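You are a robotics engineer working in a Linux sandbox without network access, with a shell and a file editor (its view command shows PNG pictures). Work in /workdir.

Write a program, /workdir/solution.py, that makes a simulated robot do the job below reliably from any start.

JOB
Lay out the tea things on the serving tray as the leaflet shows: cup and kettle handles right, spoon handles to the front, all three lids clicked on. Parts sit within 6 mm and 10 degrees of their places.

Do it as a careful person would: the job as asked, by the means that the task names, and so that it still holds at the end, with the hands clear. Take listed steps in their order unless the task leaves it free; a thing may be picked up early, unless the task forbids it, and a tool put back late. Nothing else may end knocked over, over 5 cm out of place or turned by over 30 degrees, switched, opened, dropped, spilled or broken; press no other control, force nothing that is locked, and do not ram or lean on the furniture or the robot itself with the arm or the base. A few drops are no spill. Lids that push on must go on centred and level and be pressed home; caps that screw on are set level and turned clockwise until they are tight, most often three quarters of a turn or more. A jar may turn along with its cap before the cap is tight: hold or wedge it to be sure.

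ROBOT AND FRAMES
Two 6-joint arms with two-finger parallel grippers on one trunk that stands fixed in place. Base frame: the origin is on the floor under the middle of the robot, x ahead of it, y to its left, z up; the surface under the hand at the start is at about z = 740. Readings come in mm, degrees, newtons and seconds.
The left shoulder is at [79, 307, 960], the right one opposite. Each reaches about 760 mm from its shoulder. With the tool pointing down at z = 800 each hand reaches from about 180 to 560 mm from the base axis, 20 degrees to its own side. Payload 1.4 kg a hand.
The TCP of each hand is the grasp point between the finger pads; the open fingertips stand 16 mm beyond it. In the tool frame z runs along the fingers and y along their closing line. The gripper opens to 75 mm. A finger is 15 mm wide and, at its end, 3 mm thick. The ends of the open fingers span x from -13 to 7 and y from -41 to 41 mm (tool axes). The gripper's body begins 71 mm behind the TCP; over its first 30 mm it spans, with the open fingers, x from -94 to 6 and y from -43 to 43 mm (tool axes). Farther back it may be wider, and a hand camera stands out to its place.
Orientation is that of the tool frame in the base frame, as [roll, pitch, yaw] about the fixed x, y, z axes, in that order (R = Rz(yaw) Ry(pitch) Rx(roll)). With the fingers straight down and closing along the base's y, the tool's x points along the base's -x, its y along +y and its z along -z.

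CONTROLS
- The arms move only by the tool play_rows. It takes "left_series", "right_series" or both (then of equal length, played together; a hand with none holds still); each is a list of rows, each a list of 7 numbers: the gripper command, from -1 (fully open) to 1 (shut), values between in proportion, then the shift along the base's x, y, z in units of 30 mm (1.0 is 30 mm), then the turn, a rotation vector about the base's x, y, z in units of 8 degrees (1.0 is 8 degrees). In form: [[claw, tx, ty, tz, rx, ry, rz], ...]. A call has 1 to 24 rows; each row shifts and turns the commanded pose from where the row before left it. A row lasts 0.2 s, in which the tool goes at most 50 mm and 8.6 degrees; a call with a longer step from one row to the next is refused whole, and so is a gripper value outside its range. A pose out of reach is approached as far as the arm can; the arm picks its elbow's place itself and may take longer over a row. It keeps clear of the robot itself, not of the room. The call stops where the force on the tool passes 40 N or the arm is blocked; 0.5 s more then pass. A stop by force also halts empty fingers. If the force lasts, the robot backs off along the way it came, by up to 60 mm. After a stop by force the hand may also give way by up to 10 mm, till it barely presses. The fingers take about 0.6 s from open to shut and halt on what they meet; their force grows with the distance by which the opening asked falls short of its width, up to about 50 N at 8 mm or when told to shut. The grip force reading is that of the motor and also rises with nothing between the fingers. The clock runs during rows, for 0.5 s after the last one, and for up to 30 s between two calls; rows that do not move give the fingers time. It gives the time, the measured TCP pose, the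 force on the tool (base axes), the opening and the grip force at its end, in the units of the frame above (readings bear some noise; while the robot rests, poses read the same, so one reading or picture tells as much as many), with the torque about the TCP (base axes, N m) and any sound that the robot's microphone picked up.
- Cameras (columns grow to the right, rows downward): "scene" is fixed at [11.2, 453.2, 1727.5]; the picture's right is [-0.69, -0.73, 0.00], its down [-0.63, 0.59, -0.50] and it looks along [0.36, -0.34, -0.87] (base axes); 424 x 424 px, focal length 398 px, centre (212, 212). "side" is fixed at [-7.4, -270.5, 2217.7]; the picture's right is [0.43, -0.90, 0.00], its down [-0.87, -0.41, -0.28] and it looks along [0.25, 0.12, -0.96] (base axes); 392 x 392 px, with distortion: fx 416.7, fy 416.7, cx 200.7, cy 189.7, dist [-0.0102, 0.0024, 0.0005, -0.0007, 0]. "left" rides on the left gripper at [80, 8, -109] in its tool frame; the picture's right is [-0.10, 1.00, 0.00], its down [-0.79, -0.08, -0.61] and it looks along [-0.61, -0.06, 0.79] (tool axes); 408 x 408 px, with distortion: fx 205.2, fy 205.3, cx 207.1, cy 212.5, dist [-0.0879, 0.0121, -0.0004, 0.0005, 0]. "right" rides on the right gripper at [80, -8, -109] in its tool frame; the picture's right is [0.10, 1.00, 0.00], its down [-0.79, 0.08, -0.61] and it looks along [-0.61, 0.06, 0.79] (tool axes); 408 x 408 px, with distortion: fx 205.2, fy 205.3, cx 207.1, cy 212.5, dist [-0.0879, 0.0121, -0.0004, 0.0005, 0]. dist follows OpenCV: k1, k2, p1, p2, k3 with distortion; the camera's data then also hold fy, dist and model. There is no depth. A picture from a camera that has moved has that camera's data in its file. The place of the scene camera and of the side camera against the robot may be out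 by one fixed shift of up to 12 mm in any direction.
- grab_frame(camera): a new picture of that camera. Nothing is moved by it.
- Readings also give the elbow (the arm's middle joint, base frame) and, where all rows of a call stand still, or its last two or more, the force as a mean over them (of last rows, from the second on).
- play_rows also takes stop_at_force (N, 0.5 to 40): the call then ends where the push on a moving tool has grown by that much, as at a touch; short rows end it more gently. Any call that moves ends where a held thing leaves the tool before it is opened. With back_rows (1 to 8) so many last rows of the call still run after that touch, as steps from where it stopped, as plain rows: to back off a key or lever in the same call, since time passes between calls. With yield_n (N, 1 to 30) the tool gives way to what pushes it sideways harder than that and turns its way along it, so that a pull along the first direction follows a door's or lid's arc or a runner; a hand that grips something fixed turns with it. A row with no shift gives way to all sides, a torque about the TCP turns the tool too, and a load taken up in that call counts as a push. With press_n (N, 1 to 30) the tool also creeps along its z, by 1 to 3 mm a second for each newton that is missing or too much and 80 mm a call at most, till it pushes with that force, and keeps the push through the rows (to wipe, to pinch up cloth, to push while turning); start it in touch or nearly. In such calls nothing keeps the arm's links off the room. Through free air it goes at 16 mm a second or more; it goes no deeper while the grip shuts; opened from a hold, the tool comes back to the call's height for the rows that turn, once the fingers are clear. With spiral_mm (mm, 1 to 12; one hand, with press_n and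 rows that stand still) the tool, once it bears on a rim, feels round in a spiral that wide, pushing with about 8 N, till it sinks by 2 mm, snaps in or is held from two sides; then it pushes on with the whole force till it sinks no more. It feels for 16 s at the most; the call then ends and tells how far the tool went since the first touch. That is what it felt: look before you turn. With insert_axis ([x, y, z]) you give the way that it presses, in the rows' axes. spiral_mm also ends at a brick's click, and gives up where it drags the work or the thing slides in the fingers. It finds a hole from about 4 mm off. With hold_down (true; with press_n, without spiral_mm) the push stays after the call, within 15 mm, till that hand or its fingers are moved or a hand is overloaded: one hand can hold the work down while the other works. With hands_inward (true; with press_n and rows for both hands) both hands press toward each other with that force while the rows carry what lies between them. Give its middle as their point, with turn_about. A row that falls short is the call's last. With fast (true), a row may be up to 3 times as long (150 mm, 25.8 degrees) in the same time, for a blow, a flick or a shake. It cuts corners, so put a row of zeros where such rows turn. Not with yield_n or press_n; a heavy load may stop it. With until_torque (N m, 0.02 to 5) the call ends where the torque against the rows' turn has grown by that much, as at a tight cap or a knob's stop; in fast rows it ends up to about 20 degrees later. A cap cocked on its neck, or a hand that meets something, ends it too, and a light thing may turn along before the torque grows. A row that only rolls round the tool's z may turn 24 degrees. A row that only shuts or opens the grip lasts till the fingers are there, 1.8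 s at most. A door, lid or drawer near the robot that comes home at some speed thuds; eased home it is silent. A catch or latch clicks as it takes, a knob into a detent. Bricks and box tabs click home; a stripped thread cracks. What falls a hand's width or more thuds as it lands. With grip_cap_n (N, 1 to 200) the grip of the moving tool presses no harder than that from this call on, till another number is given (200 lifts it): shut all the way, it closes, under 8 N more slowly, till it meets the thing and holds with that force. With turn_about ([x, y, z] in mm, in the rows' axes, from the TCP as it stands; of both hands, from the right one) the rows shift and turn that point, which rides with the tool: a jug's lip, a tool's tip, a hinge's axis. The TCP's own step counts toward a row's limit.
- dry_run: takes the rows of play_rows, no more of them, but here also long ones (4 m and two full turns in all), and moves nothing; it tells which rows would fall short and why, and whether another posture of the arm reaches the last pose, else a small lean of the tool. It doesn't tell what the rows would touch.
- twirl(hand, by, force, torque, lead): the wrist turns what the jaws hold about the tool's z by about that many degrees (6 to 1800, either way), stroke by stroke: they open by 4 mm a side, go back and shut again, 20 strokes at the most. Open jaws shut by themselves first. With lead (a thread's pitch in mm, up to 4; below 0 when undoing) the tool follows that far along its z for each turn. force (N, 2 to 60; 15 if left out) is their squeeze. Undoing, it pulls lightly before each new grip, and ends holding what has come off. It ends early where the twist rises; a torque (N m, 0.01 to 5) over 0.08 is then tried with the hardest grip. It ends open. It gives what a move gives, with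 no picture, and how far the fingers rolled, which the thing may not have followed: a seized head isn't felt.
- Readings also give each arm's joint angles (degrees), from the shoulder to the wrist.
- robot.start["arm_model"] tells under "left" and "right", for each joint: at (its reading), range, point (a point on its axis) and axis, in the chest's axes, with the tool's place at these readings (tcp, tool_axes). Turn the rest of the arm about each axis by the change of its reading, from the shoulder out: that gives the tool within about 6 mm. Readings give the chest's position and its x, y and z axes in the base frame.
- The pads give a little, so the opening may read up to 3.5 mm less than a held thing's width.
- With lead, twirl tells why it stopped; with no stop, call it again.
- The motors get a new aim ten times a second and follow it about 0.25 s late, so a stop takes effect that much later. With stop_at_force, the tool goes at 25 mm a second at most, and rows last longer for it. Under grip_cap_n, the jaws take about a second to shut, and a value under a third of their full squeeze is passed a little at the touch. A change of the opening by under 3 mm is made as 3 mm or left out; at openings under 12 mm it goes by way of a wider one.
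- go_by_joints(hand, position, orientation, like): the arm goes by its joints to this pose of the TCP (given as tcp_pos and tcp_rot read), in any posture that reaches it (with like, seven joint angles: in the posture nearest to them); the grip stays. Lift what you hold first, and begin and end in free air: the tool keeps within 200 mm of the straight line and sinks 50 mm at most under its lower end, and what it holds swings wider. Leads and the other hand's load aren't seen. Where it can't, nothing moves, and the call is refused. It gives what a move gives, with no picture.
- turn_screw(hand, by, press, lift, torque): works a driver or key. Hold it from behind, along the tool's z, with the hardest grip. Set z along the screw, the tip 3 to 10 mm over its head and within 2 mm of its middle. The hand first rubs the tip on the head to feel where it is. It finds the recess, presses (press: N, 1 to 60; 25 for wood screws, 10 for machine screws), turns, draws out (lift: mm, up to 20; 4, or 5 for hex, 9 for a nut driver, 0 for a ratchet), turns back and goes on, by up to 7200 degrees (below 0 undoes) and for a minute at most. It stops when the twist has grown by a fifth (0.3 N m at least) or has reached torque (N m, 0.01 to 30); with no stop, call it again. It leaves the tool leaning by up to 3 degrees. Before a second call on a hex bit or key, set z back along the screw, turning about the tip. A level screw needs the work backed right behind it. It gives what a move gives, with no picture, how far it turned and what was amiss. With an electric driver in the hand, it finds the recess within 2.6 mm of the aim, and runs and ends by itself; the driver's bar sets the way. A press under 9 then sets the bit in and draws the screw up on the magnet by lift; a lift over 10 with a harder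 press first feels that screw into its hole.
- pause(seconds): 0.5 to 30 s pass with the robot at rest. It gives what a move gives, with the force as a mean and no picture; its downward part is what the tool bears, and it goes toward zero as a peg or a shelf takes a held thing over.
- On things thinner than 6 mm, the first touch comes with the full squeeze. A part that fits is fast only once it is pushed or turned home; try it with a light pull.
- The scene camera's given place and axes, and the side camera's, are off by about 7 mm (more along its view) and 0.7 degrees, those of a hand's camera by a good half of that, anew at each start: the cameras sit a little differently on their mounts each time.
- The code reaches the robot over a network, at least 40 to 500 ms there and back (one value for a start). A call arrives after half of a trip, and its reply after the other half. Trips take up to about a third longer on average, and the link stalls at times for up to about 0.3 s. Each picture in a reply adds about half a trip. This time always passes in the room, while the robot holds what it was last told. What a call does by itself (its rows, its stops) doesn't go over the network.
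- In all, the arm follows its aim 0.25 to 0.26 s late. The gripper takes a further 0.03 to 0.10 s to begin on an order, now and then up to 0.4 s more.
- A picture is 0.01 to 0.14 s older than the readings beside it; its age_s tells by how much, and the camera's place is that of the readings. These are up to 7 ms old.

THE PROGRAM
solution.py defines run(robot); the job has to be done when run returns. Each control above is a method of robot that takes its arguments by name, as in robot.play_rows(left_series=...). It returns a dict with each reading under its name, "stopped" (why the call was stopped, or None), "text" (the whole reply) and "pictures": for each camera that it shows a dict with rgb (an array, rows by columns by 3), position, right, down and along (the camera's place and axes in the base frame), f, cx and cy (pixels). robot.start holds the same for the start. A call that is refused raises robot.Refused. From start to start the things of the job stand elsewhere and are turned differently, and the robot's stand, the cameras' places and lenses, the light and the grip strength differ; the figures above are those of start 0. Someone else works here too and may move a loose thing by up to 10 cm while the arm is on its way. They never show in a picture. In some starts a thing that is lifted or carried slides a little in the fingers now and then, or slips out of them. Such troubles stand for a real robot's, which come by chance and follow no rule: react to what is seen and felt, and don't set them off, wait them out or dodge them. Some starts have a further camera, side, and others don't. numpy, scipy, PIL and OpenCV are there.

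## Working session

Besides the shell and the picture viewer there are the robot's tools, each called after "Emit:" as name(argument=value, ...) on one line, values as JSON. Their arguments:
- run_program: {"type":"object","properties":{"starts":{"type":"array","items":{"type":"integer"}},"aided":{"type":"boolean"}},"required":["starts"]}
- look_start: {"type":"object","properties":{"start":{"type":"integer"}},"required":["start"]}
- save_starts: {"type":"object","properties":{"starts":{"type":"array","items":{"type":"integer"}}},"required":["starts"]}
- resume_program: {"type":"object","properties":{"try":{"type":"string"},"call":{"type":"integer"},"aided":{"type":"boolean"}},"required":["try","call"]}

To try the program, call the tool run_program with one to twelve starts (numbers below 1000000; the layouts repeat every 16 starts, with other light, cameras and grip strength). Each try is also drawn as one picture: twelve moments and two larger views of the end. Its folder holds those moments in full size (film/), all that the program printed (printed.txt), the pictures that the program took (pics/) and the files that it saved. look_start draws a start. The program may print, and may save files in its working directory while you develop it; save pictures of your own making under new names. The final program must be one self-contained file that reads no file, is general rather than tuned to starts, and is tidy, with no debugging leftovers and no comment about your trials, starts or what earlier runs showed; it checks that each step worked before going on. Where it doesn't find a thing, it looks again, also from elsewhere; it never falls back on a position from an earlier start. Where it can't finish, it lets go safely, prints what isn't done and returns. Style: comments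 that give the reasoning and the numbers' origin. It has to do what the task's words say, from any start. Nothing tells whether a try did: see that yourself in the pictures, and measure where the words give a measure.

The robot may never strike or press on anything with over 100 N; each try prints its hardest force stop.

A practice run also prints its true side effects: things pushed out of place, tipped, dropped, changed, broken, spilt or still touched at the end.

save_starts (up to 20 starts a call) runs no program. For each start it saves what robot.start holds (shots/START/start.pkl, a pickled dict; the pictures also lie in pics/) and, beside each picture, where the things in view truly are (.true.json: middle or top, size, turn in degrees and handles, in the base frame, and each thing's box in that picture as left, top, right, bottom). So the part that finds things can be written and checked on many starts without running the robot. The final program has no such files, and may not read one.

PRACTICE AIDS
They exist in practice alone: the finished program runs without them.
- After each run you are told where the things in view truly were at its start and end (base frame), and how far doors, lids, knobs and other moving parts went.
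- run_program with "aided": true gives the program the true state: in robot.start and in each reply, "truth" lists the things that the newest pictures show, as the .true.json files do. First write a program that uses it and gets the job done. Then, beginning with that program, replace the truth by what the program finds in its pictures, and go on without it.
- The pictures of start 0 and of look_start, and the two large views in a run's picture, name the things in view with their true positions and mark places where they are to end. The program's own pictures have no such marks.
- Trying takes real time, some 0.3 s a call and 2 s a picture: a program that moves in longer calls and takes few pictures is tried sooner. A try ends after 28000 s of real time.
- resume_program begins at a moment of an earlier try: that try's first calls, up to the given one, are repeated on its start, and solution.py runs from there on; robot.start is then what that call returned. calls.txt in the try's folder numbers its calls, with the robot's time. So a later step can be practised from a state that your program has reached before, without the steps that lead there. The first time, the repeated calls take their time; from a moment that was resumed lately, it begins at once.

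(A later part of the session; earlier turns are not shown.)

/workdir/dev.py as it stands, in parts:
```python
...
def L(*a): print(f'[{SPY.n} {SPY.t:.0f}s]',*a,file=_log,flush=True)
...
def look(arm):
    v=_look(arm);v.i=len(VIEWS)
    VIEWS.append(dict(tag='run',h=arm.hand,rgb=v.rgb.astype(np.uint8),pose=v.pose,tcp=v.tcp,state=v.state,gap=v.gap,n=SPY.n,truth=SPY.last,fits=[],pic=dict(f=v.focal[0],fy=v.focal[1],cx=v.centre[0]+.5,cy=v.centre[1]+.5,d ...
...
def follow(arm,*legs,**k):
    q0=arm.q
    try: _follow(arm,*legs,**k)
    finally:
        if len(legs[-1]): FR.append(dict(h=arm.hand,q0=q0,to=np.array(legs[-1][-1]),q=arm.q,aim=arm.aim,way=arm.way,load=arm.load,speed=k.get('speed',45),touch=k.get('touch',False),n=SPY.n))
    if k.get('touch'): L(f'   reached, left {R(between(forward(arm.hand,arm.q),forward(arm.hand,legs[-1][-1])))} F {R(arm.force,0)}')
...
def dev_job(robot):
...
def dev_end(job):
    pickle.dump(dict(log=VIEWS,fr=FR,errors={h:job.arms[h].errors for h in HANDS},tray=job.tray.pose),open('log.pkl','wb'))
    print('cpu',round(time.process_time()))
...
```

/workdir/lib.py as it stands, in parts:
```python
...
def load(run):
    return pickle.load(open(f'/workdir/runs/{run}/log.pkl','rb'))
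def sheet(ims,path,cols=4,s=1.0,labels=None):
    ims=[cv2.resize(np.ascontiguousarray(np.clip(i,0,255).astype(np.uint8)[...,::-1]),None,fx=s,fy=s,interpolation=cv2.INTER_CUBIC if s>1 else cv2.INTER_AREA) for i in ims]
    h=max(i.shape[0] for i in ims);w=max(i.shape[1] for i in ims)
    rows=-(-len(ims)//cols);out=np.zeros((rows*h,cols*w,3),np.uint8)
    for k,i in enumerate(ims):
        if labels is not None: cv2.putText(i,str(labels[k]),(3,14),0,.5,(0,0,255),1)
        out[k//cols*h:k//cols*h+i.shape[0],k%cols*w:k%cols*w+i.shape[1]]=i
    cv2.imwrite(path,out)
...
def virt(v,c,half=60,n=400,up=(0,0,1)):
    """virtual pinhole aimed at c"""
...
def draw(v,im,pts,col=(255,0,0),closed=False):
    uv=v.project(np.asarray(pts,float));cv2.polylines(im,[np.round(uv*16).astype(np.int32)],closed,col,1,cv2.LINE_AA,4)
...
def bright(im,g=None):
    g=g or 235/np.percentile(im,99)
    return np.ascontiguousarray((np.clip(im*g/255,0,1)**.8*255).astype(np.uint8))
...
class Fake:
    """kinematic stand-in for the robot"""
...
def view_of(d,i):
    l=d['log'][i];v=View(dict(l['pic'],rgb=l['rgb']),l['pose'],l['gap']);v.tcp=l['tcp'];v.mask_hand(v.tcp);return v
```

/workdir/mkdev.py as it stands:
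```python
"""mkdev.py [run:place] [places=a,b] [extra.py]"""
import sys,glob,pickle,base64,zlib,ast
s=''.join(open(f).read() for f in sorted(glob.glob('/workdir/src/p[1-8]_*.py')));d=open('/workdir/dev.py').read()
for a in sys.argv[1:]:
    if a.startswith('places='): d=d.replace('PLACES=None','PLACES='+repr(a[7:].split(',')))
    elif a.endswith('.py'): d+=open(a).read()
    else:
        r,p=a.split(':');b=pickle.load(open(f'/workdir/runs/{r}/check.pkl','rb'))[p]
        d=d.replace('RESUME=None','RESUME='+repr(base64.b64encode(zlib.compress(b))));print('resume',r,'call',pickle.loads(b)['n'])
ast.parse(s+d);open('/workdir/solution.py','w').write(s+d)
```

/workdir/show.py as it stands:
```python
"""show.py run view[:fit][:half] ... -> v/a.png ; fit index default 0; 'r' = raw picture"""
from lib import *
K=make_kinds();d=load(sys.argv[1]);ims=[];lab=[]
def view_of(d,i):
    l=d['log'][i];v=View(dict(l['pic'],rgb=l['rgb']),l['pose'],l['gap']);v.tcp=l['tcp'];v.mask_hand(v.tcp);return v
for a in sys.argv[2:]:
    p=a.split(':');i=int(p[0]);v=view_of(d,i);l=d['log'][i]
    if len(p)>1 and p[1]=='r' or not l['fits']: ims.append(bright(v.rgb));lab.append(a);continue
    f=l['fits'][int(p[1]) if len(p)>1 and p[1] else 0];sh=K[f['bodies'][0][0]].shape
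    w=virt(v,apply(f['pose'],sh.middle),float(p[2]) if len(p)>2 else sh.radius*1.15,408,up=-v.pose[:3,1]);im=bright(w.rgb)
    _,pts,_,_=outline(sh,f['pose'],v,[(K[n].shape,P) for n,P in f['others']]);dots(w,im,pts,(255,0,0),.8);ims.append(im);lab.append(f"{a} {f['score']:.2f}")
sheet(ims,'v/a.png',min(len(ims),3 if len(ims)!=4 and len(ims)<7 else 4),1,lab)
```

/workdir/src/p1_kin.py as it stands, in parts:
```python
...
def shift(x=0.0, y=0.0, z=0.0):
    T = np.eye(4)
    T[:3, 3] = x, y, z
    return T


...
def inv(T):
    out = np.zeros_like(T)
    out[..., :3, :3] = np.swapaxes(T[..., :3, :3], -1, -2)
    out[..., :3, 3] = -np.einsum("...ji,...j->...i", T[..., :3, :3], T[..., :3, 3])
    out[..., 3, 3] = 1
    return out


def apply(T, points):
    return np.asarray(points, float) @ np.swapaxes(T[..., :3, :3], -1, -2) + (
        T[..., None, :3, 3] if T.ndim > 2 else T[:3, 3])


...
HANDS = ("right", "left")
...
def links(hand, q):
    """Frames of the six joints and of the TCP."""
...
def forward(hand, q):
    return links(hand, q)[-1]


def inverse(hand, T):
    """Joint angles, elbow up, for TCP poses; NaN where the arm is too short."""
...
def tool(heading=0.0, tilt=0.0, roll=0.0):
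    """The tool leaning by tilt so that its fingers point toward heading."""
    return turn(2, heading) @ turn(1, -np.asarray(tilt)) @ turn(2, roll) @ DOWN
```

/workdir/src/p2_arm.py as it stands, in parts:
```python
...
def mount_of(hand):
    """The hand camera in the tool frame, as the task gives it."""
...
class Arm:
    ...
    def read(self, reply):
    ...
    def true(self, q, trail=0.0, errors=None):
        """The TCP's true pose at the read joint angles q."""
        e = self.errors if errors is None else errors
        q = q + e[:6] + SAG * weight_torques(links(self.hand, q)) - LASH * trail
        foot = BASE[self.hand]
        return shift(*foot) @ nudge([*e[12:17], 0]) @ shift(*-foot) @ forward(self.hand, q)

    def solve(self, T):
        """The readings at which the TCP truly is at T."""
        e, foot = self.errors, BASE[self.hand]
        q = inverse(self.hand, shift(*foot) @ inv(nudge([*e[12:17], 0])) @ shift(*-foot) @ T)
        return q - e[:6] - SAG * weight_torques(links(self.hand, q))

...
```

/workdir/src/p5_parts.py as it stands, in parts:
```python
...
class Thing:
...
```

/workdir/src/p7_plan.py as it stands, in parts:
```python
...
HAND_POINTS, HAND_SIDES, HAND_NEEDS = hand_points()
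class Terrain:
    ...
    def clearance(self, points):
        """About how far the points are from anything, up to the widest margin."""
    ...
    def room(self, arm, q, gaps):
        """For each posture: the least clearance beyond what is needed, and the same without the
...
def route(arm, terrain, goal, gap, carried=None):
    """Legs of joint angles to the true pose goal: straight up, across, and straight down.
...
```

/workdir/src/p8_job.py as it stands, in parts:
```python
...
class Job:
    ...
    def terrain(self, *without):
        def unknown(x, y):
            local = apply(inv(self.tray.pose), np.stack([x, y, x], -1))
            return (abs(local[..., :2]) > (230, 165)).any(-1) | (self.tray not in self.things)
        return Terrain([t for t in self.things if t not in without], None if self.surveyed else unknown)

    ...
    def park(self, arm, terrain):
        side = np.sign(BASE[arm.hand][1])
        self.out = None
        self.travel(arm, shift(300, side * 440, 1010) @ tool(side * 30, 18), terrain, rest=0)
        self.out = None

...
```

View /workdir/runs/021_start14/film.png

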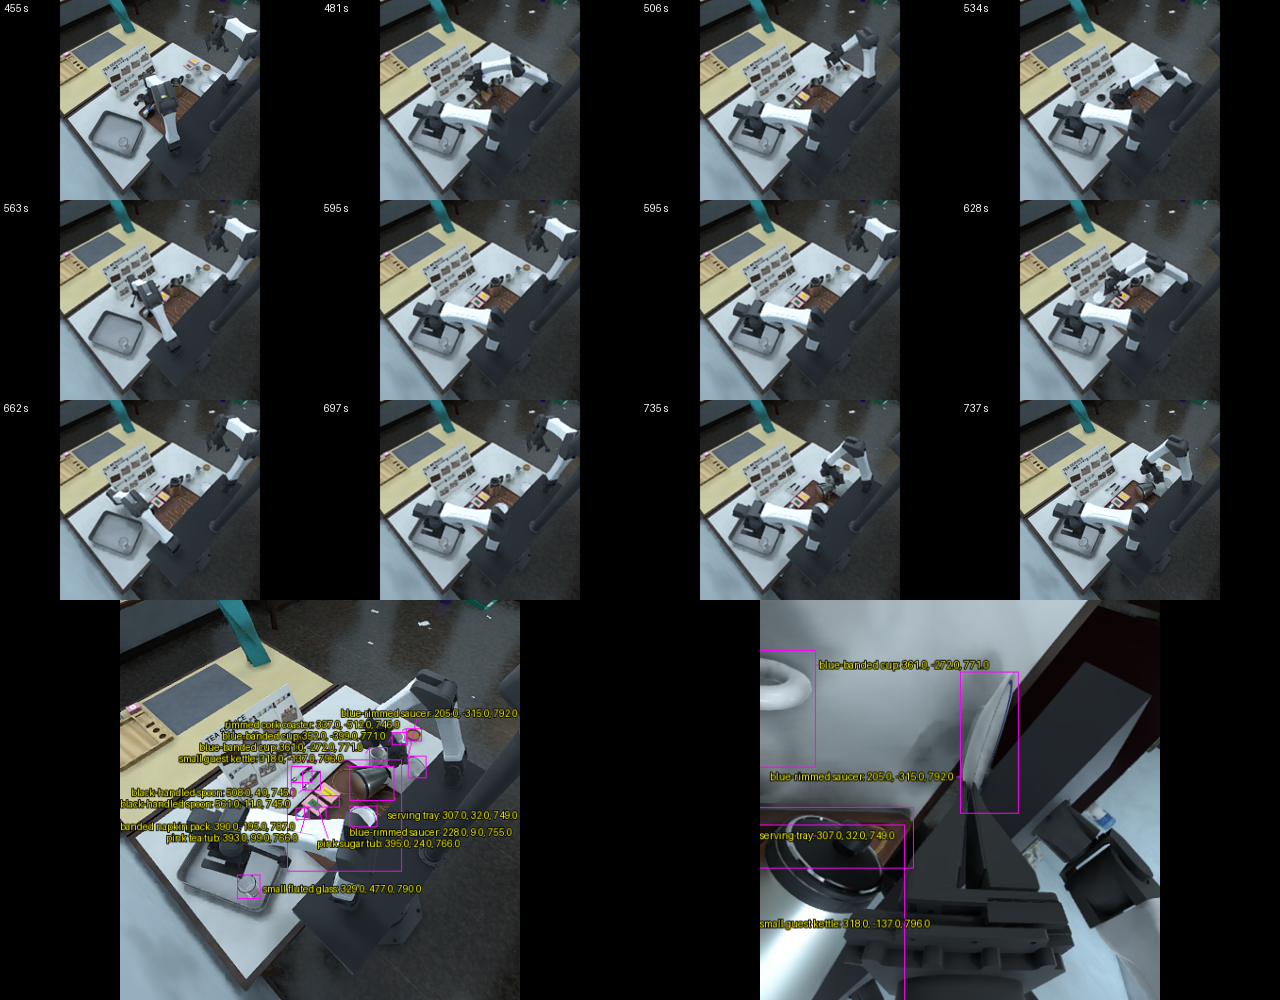

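```bash
cd /workdir && grep -n "LEFT SAUCER" -A3 runs/021_start14/log.txt | cut -c1-60; sed -n '1,3p' runs/021_start14/calls.txt | cut -c1-200; python3 - <<'E'
from lib import *
d=load('021_start14')
for f in d['fr'][-14:]:
    print(f['n'],f['h'],f['speed'],f['q0'].round(),f['to'].round(),f['q'].round(),forward(f['h'],f['q'])[:3,3].round())
E
```

```text
107:[377 691s] LEFT SAUCER cpu 16
108-[377 691s]   take saucer at [190.0, -311.0, 740.0] right
109-[379 700s]   RECOVER Blocked('the arm fell short') gap 3
110-[380 702s]    grip 33 gap 33.1 F 0 moved [-0.1, -0.8, -1
1 2.2 s go_by_joints
2 3.9 s play_rows
3 4.9 s go_by_joints
372 left 7 [-34.  18.  43. -81.  40.  -4.] [-34.  20.  43. -83.  39.  -5.] [-34.  19.  44. -83.  39.  -4.] [249.  44. 815.]
374 left 5 [-34.  19.  44. -83.  39.  -4.] [-31.  29.  44. -91.  40.  -1.] [-31.  29.  44. -92.  40.  -1.] [261.  52. 772.]
376 left 14 [-31.  28.  44. -91.  40.  -1.] [-27.  19.  39. -74.  41.   3.] [-27.  19.  40. -74.  41.   4.] [276.  68. 827.]
378 left 75 [-27.  19.  40. -74.  41.   4.] [ 30.  -4.  11. -26.   0.   0.] [ 30.  -4.  10. -26.   1.  -0.] [ 313.  443. 1016.]
379 right 75 [-32.  -6.  13. -28.  -3.  -2.] [  21.   31.   27.  -19.   -3. -109.] [ 16.  22.  19.  -4.  -3. -98.] [ 266. -277.  893.]
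383 right 75 [  16.   24.   13.   -4.   -7. -100.] [  6. -19.  35. -19.   1. -94.] [  6. -19.  35. -20.   2. -95.] [ 268. -329.  960.]
385 right 75 [  6. -19.  35. -20.   2. -95.] [-39.  -7.  38. -11. -18. -53.] [-39.  -7.  38. -11. -17. -53.] [ 164. -362.  928.]
387 right 75 [-39.  -7.  38. -11. -17. -53.] [-52.  14.  29. -19. -12. -65.] [-52.  14.  29. -19. -11. -65.] [ 170. -454.  878.]
389 right 75 [-52.  14.  29. -19. -11. -65.] [  21.   31.   28.  -20.   -3. -109.] [  21.   31.   28.  -18.   -1. -109.] [ 250. -268.  817.]
391 right 20 [  21.   31.   28.  -18.   -1. -109.] [  21.   37.   28.  -27.   -3. -109.] [  20.   35.   26.  -28.   -3. -109.] [ 279. -257.  781.]
392 right 7 [  20.   35.   26.  -28.   -3. -109.] [  21.   39.   28.  -28.   -3. -109.] [  20.   39.   29.  -28.   -3. -109.] [ 252. -264.  764.]
395 right 7 [  21.   38.   29.  -28.   -3. -109.] [  19.   38.   33.  -33.   -2. -110.] [  19.   38.   33.  -32.   -2. -110.] [ 239. -277.  758.]
397 right 14 [  19.   38.   34.  -30.   -0. -110.] [  19.   30.   33.  -21.   -0. -110.] [  19.   30.   33.  -21.   -0. -110.] [ 232. -284.  810.]
399 right 14 [  19.   30.   33.  -21.   -0. -110.] [  19.   26.   32.  -15.   -0. -110.] [  19.   26.   31.  -18.   -0. -110.] [ 241. -281.  829.]
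```

```bash
cd /workdir && python3 show.py 021_start14 20:r 21:r 22:r 23:r && sed -n '130,148p' runs/021_start14/calls.txt | tr '\n' ';'; cat >> lib.py <<'E'
def job_from(run,tag):
    st=pickle.loads(pickle.load(open(f'/workdir/runs/{run}/check.pkl','rb'))[tag]);job=Job(Fake(0))
    for a,P,pl in st['things']: job.things.append(Thing(job.kinds[a],P));job.things[-1].place=pl
    job.tray=job.things[0];job.surveyed=True;job.out=job.arms.get(st['out'])
    for h in HANDS:
        for f,v in zip(job.arms[h].frictions,st['arms'][h].pop('fr')): vars(f).update(v)
        vars(job.arms[h]).update(st['arms'][h]);job.robot.T[h]=forward(h,job.arms[h].aim)
    return job
E
python3 - <<'E'
from lib import *
job=job_from('021_start14','left saucer');arm=job.arms['right'];ter=job.terrain()
for q in ([21,31,28,-20,-3,-109],[21,37,28,-27,-3,-109],[21,39,28,-28,-3,-109],[16,22,19,-4,-3,-98]):
    q=np.array([q],float);T=arm.true(q)[0];pts=apply(T,HAND_POINTS);c=ter.clearance(pts);j=np.argsort(c-HAND_NEEDS)[:1]
    F=links('right',q[0]);print(ter.room(arm,q,20),HAND_POINTS[j].round(),pts[j].round(),[f[:3,3].round().tolist() for f in F[2:5]])
legs=route(arm,ter,arm.true(np.array([21,31,27,-19,-3,-109.])),20)
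for l in legs: print(l[::max(len(l)//6,1)].round())
E
```

```text
130 261.2 s play_rows;131 262.3 s play_rows;132 263.4 s play_rows;133 265.0 s play_rows;134 266.3 s play_rows;135 268.6 s play_rows;136 268.9 s grab_frame;137 272.9 s play_rows;138 273.1 s grab_frame;139 274.6 s play_rows;140 276.1 s play_rows;141 277.2 s play_rows;142 279.2 s play_rows;143 282.7 s play_rows;144 285.0 s play_rows;145 285.3 s grab_frame;146 289.8 s play_rows;147 290.0 s grab_frame;148 291.5 s play_rows;(array([17.], dtype=float32), array([17.], dtype=float32)) [[ -72.   28. -116.]] [[ 266. -204.  938.]] [[206.0, -244.0, 1186.0], [371.0, -180.0, 1007.0], [328.0, -197.0, 950.0]]
(array([10.], dtype=float32), array([10.], dtype=float32)) [[ 6. -3. 16.]] [[ 244. -270.  765.]] [[227.0, -236.0, 1171.0], [374.0, -179.0, 974.0], [332.0, -196.0, 916.0]]
(array([4.6144104], dtype=float32), array([4.6144104], dtype=float32)) [[ 6.  3. 16.]] [[ 238. -274.  761.]] [[234.0, -233.0, 1165.0], [375.0, -179.0, 963.0], [331.0, -196.0, 906.0]]
(array([17.], dtype=float32), array([17.], dtype=float32)) [[ -72.   28. -116.]] [[ 286. -211. 1014.]] [[174.0, -267.0, 1205.0], [390.0, -205.0, 1089.0], [347.0, -218.0, 1030.0]]
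[[-32.  -6.  13. -28.  -3.  -2.]
 [-32.  -6.  13. -28.  -3.  -2.]]
[[ -32.   -6.   13.  -28.   -3.   -2.]
 [ -24.   -2.   14.  -24.   -3.  -19.]
 [ -15.    3.   15.  -20.   -3.  -37.]
 [  -6.    7.   17.  -16.   -3.  -54.]
 [   2.   12.   18.  -12.   -3.  -72.]
 [  11.   16.   20.   -8.   -3.  -89.]
 [  20.   20.   21.   -4.   -3. -107.]]
[[  21.   21.   21.   -3.   -3. -109.]
 [  21.   23.   23.   -7.   -3. -109.]
 [  21.   26.   25.  -11.   -3. -109.]
 [  21.   28.   26.  -15.   -3. -109.]
 [  21.   31.   27.  -19.   -3. -109.]]
```

View /workdir/v/a.png

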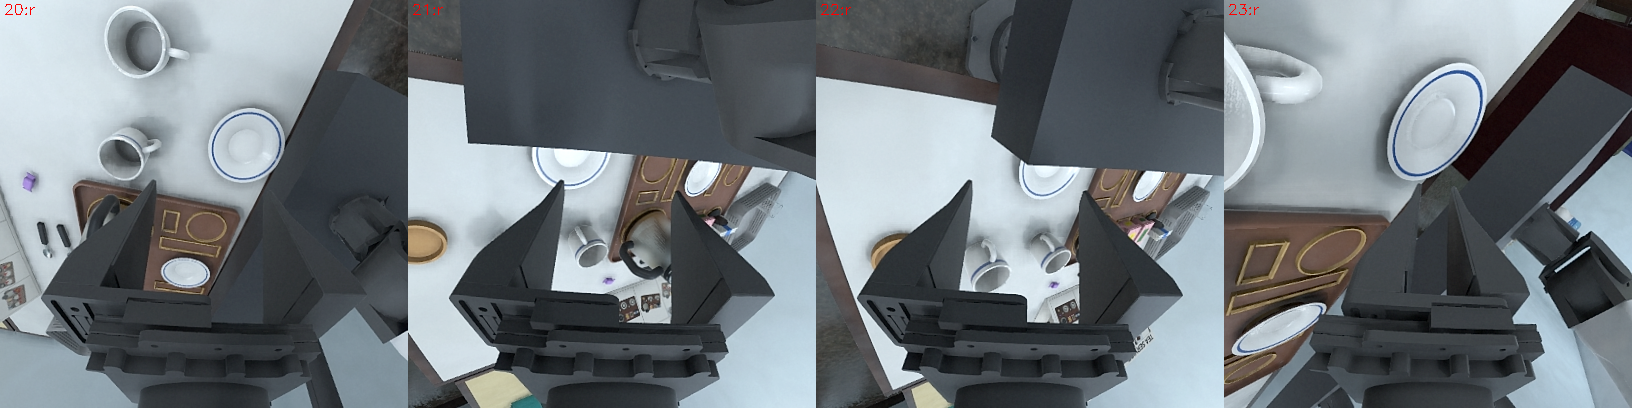

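```bash
cd /workdir && cat > e4.py <<'E'

def run(robot):
    job=dev_job(robot)
    try:
        Lf,Rt=job.arms['left'],job.arms['right'];ter=job.terrain()
        job.park(Lf,ter);job.park(Rt,ter)
        def go(arm,q): arm.follow(np.array([q],float),rest=5)
        for T in (shift(330,120,1080)@tool(-80,75,0),shift(470,100,1010)@tool(-100,80,0)):
            print(Lf.solve(T).round());go(Lf,Lf.solve(T))
            for q in ([15,20,0,-20,0,0],[15,20,0,-20,40,0],[15,20,0,-70,0,0],[50,-10,20,-15,0,0],[-25,10,0,-10,0,0]):
                go(Rt,q);v=Lf.look();VIEWS[v.i]['other']=(Rt.q,Rt.pose)
    except Exception: L(traceback.format_exc());print('crash')
    finally: dev_end(job)
E
python3 - <<'E'
from lib import *
for T in (shift(330,120,1080)@tool(-80,75,0),shift(470,100,1010)@tool(-100,80,0)): print(inverse('left',T).round())
for q in ([15,20,0,-20,0,0],[15,20,0,-20,40,0],[15,20,0,-70,0,0],[50,-10,20,-15,0,0],[-25,10,0,-10,0,0]): print([f[:3,3].round().tolist() for f in links('right',q)[3:]])
E
python3 mkdev.py "017_start14:stand" e4.py
```

```text
[ -8. -18.  31. -62.  67.  39.]
[ -6.  47. -37.  11.  79. 112.]
[[409.0, -207.0, 1181.0], [409.0, -207.0, 1107.0], [409.0, -207.0, 1107.0], [366.0, -218.0, 940.0]]
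[[409.0, -207.0, 1181.0], [409.0, -207.0, 1107.0], [409.0, -207.0, 1107.0], [394.0, -321.0, 979.0]]
[[409.0, -207.0, 1181.0], [463.0, -192.0, 1133.0], [463.0, -192.0, 1133.0], [559.0, -166.0, 992.0]]
[[205.0, -127.0, 1237.0], [209.0, -122.0, 1163.0], [209.0, -122.0, 1163.0], [190.0, -145.0, 993.0]]
[[348.0, -434.0, 1237.0], [348.0, -434.0, 1163.0], [348.0, -434.0, 1163.0], [308.0, -416.0, 996.0]]
resume 017_start14 call 87
```

```bash
cd /workdir && python3 - <<'E'
s=open('e4.py').read()
s=s.replace("for T in (shift(330,120,1080)@tool(-80,75,0),shift(470,100,1010)@tool(-100,80,0)):","for T in (shift(400,10,1050)@tool(-75,60,0),):")
open('e4.py','w').write(s)
from lib import *
T=shift(400,10,1050)@tool(-75,60,0);print(inverse('left',T).round(),(T@mount_of('left')).round(2))
E
python3 mkdev.py "017_start14:stand" e4.py
```

```text
[-29.   5.  10. -65.  38.  27.] [[ 9.70000e-01 -1.10000e-01  2.00000e-01  3.72690e+02]
 [ 2.10000e-01  1.10000e-01 -9.70000e-01  1.42450e+02]
 [ 8.00000e-02  9.90000e-01  1.30000e-01  1.03557e+03]
 [ 0.00000e+00  0.00000e+00  0.00000e+00  1.00000e+00]]
resume 017_start14 call 87
```

Emit:
resume_program(try="017_start14", call=87)

```text
start 14: the program ran to its end; ended at 201 s after 13 calls; force stops 0; side effects: none; picture: runs/022_start14/film.png
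truly, at the start (base frame, mm): serving tray middle [307.0, 32.0, 749.0], turned -88.0 degrees; small guest kettle middle [507.0, 495.0, 810.0], turned -66.0 degrees; small fluted glass middle [329.0, 477.0, 790.0], turned -66.0 degrees; banded napkin pack middle [388.0, 383.0, 777.0], turned 24.0 degrees; rimmed cork coaster middle [337.0, -512.0, 746.0], turned 180.0 degrees; round napkin stand middle [616.0, -438.0, 768.0], turned 153.0 degrees; blue-rimmed saucer middle [202.0, -310.0, 748.0], turned -89.0 degrees; blue-banded cup middle [361.0, -272.0, 771.0], turned -149.0 degrees; black-handled spoon middle [508.0, 4.0, 745.0], turned 8.0 degrees; blue-rimmed saucer middle [214.0, -465.0, 748.0], turned -93.0 degrees; blue-banded cup middle [352.0, -399.0, 771.0], turned -176.0 degrees; black-handled spoon middle [561.0, 11.0, 745.0], turned -2.0 degrees; pink tea tub middle [492.0, -242.0, 760.0], turned -88.0 degrees; tea bag pack middle [618.0, -227.0, 757.0], turned 92.0 degrees; pink sugar tub middle [479.0, -321.0, 760.0], turned -97.0 degrees; sugar sachet pack middle [606.0, -317.0, 757.0], turned -110.0 degrees
truly, at the end (base frame, mm): serving tray middle [307.0, 32.0, 749.0], turned -88.0 degrees; small guest kettle middle [507.0, 495.0, 810.0], turned -66.0 degrees; small fluted glass middle [329.0, 477.0, 790.0], turned -66.0 degrees; banded napkin pack middle [388.0, 383.0, 777.0], turned 24.0 degrees; rimmed cork coaster middle [337.0, -512.0, 746.0], turned 180.0 degrees; round napkin stand middle [616.0, -438.0, 768.0], turned 153.0 degrees; blue-rimmed saucer middle [202.0, -310.0, 748.0], turned -89.0 degrees; blue-banded cup middle [361.0, -272.0, 771.0], turned -149.0 degrees; black-handled spoon middle [508.0, 4.0, 745.0], turned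 8.0 degrees; blue-rimmed saucer middle [214.0, -465.0, 748.0], turned -93.0 degrees; blue-banded cup middle [352.0, -399.0, 771.0], turned -176.0 degrees; black-handled spoon middle [561.0, 11.0, 745.0], turned -2.0 degrees; pink tea tub middle [492.0, -242.0, 760.0], turned -88.0 degrees; tea bag pack middle [618.0, -227.0, 757.0], turned 92.0 degrees; pink sugar tub middle [479.0, -321.0, 760.0], turned -97.0 degrees; sugar sachet pack middle [606.0, -317.0, 757.0], turned -110.0 degrees
[-28.   7.   8. -66.  39.  28.]
cpu 2
```

```bash
cd /workdir && cat > t51.py <<'E'
from lib import *
d=load('022_start14');ims=[]
a=Arm(Fake(0),'right');a.errors=d['errors']['right']
for i,l in enumerate(d['log']):
    v=view_of(d,i);q,T=l['other'];F=links('right',q+a.errors[:6]);C=T@inv(F[6]);F=[C@f for f in F]
    w=virt(v,F[4][:3,3]+(0,0,10),170,520);im=bright(w.rgb,2.6)
    for k,col in ((3,(0,255,0)),):
        for x in range(-80,81,20):
            draw(w,im,apply(F[3],[(x,0,-140),(x,0,60)]),(255,0,0) if x else (0,255,0))
        for z in range(-134,61,20): draw(w,im,apply(F[3],[(-80,0,z),(80,0,z)]),(255,0,0) if z!=-74 else (0,255,0))
    im2=bright(w.rgb,2.6);ims.append((0.35*im+0.65*im2))
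sheet(ims,'v/a.png',3)
E
python3 t51.py
```

```text
(no output)
```

View /workdir/v/a.png

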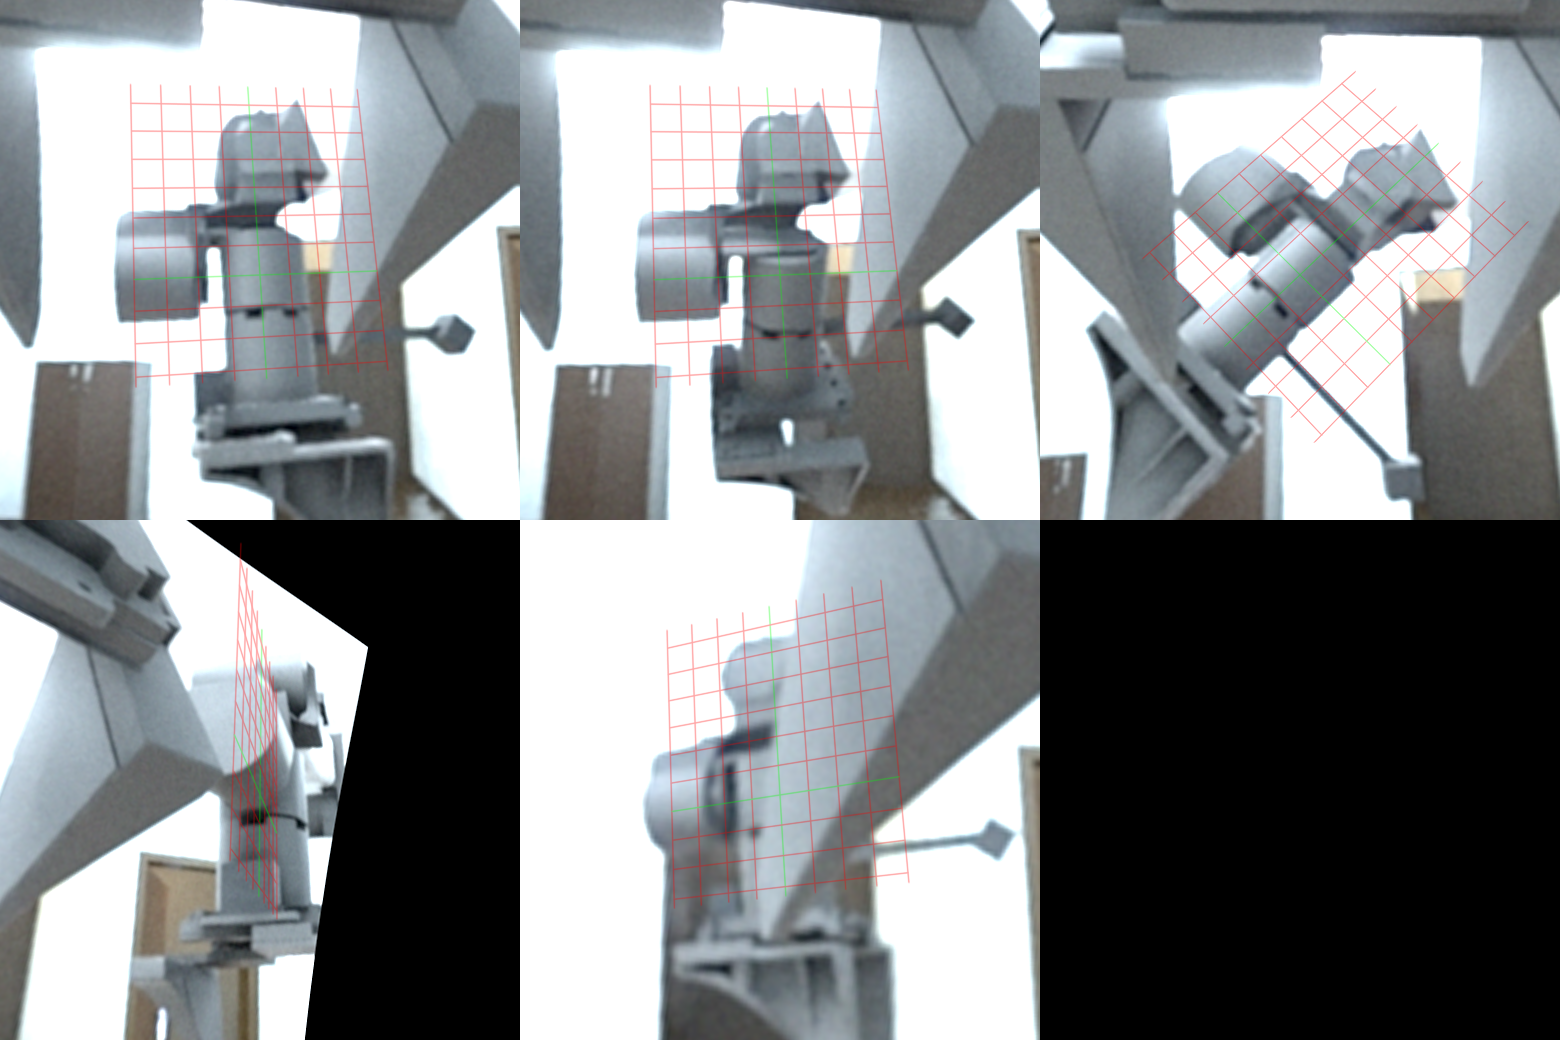

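```bash
cd /workdir && wc -l src/*.py dev.py mkdev.py lib.py && cat src/p7_plan.py
```

```text
   161 src/p1_kin.py
   394 src/p2_arm.py
   129 src/p3_tray.py
   132 src/p4_mesh.py
   254 src/p5_parts.py
   294 src/p6_see.py
   164 src/p7_plan.py
   493 src/p8_job.py
   139 dev.py
    10 mkdev.py
   121 lib.py
  2291 total


# ----------------------------------------------------------------------------------------------
# Room to move: everything stands on the table, so a map of heights tells what is in the way
# ----------------------------------------------------------------------------------------------

MAP_ORIGIN, MAP_CELL, MAP_SIZE = np.array([40.0, -800.0]), 2.0, (470, 820)
MARGINS = np.array([1, 3, 5, 8, 12, 17, 24], np.float32)


def hand_points():
    """Points on the shut gripper, the side that each opens to, and the clearance it needs."""
    points, sides = [], []
    for k, rings in enumerate(hand_solids(0)):
        middles = np.broadcast_to(rings.mean(1, keepdims=True), rings.shape)
        skin = Shape(loft([middles[0], *rings, middles[-1]], BLACK)).surface(8 if k < 2 else 14)
        points.append(np.r_[skin, rings.reshape(-1, 3)])
        sides += [(1, -1)[k] if k < 2 else 0] * len(points[-1])
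    points = np.concatenate(points).astype(np.float32)
    return points, np.array(sides, np.float32), np.minimum(0.4 + 0.035 * (16 - points[:, 2]), 4.5)


HAND_POINTS, HAND_SIDES, HAND_NEEDS = hand_points()


class Terrain:
    def __init__(self, things, unknown=None):
        """unknown: a function that marks the cells where nothing has been looked at yet."""
        x, y = (MAP_ORIGIN + MAP_CELL * np.stack(np.indices(MAP_SIZE), -1)).transpose(2, 0, 1)
        height = np.full(MAP_SIZE, TABLE, np.float32)
        if unknown:
            # Nothing is taller than the kettle, but for the leaflet at the back.
            height[unknown(x, y)] = TABLE + 140
            height = np.maximum(height, np.minimum(TABLE + (x - 580) * 1.73, TABLE + 260)).astype(np.float32)
        for thing in things:
            points = apply(thing.pose, thing.kind.skin)
            np.maximum.at(height, self.cells(points), points[:, 2].astype(np.float32))
            if thing.kind.name == "basket":
                # The room's wall runs along the far side of the basket.
                height[y > thing.pose[1, 3] + 150] = 1400
        # The robot's own board and its shoulders, as dry runs toward them showed.
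        height[(x < 160) & (abs(y) < 445)] = 864
        height[(x < 120) & (abs(y) < 365)] = 1060
        self.top = height
        # The highest thing within each of the margins.
        self.near = np.stack([cv2.dilate(height, cv2.getStructuringElement(
            cv2.MORPH_ELLIPSE, (2 * int(r / MAP_CELL) + 1,) * 2)) for r in MARGINS], -1)

    @staticmethod
    def cells(points):
        return tuple(np.clip((points[..., k] - MAP_ORIGIN[k]) / MAP_CELL + 0.5, 0, MAP_SIZE[k] - 1)
                     .astype(np.int32) for k in (0, 1))

    def clearance(self, points):
        """About how far the points are from anything, up to the widest margin."""
        i, j = self.cells(points)
        out = np.full(i.shape, MARGINS[-1])
        close = points[..., 2] - self.near[i, j, -1] < MARGINS[-1]
        above = points[close][:, 2:] - self.near[i[close], j[close]]
        out[close] = np.maximum(above, np.r_[-99, MARGINS[:-1]]).min(1)
        return out

    def room(self, arm, q, gaps):
        """For each posture: the least clearance beyond what is needed, and the same without the
        fingertips, which have to go close."""
        F = links(arm.hand, q)
        T = arm.true(q).astype(np.float32)
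        points = apply(T, HAND_POINTS) + HAND_SIDES[:, None] * (
            T[:, :3, 1] * np.reshape(gaps, (-1, 1)).astype(np.float32) / 2)[:, None]
        slack = self.clearance(points) - HAND_NEEDS
        # The forearm and wrist, as a chain of balls of 45 mm radius.
        joints = np.stack([F[4], F[3], 0.7 * F[3] + 0.3 * F[2]], 1)[..., :3, 3]
        balls = joints[:, :, None] + [(0, 0, -45), (30, 0, -30), (-30, 0, -30), (0, 30, -30), (0, -30, -30)]
        forearm = np.where(balls[..., 0] > 200, self.clearance(balls), 99).min((1, 2)) - 7
        return (np.minimum(slack.min(1), forearm),
                np.minimum(slack[:, HAND_POINTS[:, 2] < -25].min(1), forearm))


def within_reach(q):
    """Clear of the joints' limits, with the elbow bent enough to go some millimetres farther."""
    return (leeway(q) > 4) & (np.nan_to_num(q[..., 2], nan=-99) > Q_MIN[2] + 10)


def rate(arm, terrain, poses, gaps, entry=0.0, slack=0.2):
    """What speaks against each pose as one to take or leave a thing in; inf if it can't be done.

    The hand comes from above, and for the last entry mm from the side."""
    shape = poses.shape[:-2]
    poses, gaps = poses.reshape(-1, 4, 4), np.broadcast_to(gaps, shape).ravel()
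    cost = np.full(len(poses), np.inf)
    can = np.flatnonzero(leeway(inverse(arm.hand, poses)) > 0)
    q, above = arm.solve(poses[can]), arm.solve(shift(z=45) @ backed(poses[can], entry))
    keep = within_reach(q) & (leeway(above) > 2)
    can, q = can[keep], q[keep]
    for first in range(0, len(can), 400):
        some, at = can[first:first + 400], q[first:first + 400]
        tight, wide = terrain.room(arm, at, gaps[some])
        if entry:
            tight = np.minimum(tight, terrain.room(
                arm, np.nan_to_num(arm.solve(backed(poses[some], entry))), gaps[some])[0])
        cost[some] = np.where(tight > -slack, 5 / (1.5 + wide.clip(0)) - tight.clip(None, 0) + 6 / leeway(at)
                              + (25 / (at[:, 2] - Q_MIN[2])) ** 2 + (at[:, 4] / 70) ** 2, np.inf)
        for bad in arm.troubles:
            cost[some] += 4 * np.exp(-(norm(at - bad) / 25) ** 2)
    return cost.reshape(shape)


def line(arm, start, end, step=20.0):
    """Joint angles that lead the tool straight from one true pose to another."""
    off = between(start, end)
    count = int(max(norm(off[:3]), 4 * norm(off[3:])) / step) + 1
    poses = np.array([nudge(off * k / count) for k in range(1, count + 1)])
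    poses[:, :3, :3], poses[:, :3, 3] = poses[:, :3, :3] @ start[:3, :3], poses[:, :3, 3] + start[:3, 3]
    return arm.solve(poses)


def route(arm, terrain, goal, gap, carried=None):
    """Legs of joint angles to the true pose goal: straight up, across, and straight down.

    carried: points of a held thing, in the tool's frame."""
    start, best = arm.pose, (-np.inf, None)
    top = max(start[2, 3], goal[2, 3])
    for height, lean in sorted(itertools.product((0, 20, 45, 75, 110, 150, 200), (0, 7, 15, 26)),
                               key=lambda option: option[0] + 12 * option[1]):
        legs = []
        for end, q in ((start, arm.q), (goal, arm.solve(goal))):
            rise = line(arm, end, shift(z=top + height - end[2, 3]) @ end)
            # As far up as the joints allow.
            legs.append(np.vstack([q, rise[:np.argmin(np.r_[leeway(rise) > 1, False])]]))
        corners = [legs[0][-1], legs[1][-1]]
        if lean:
            corners[1:1] = [np.clip(q + lean * np.array([0, -1, 0.2, 0.8, 0, 0]), Q_MIN + 2, Q_MAX - 2)
                            for q in corners]
        across = np.vstack([np.linspace(a, b, int(abs(b - a).max() / 2.5) + 2)
                            for a, b in zip(corners, corners[1:])])
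        room = terrain.room(arm, across, gap)[0]
        if carried is not None:
            room = np.minimum(room, terrain.clearance(apply(arm.true(across), carried)).min(1) - 4)
        # The arm cuts corners by up to 12 mm when it is well under way.
        places = forward(arm.hand, across)[:, :3, 3]
        under_way = np.minimum(*(norm(places - places[k]) + 3 * abs(across - across[k]).max(1)
                                 for k in (0, -1)))
        slack = (room - np.minimum(0.3 * under_way, 12)).min()
        if slack > best[0]:
            best = slack, [legs[0], across, legs[1][::-1]]
        if slack >= 0:
            break
    if best[0] < -9:
        raise Blocked("no clear way")
    return best[1]


def viewpoints(arm, terrain, target, distances, gap=OPEN):
    """Reachable poses, with room around them, whose camera sees target above the fingertips."""
    heading, tilt, roll, far = np.array(list(itertools.product(
        range(-100, 101, 20), (0, 15, 30, 45), range(-90, 91, 30), distances))).T
    poses = tool(heading, tilt, roll)
    sight = poses[:, :3, :3] @ unit(np.array([-0.28, 0, 0.96]))
    poses[:, :3, 3] = target - sight * far[:, None] - poses[:, :3, :3] @ mount_of(arm.hand)[:3, 3]
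    q = arm.solve(poses)
    keep = np.flatnonzero(within_reach(q) & (leeway(q) > 8) & (sight[:, 2] < -0.55))
    if len(keep):
        keep = keep[terrain.room(arm, q[keep], gap)[0] > 15]
    return poses[keep], q[keep], -sight[keep, 2]
```

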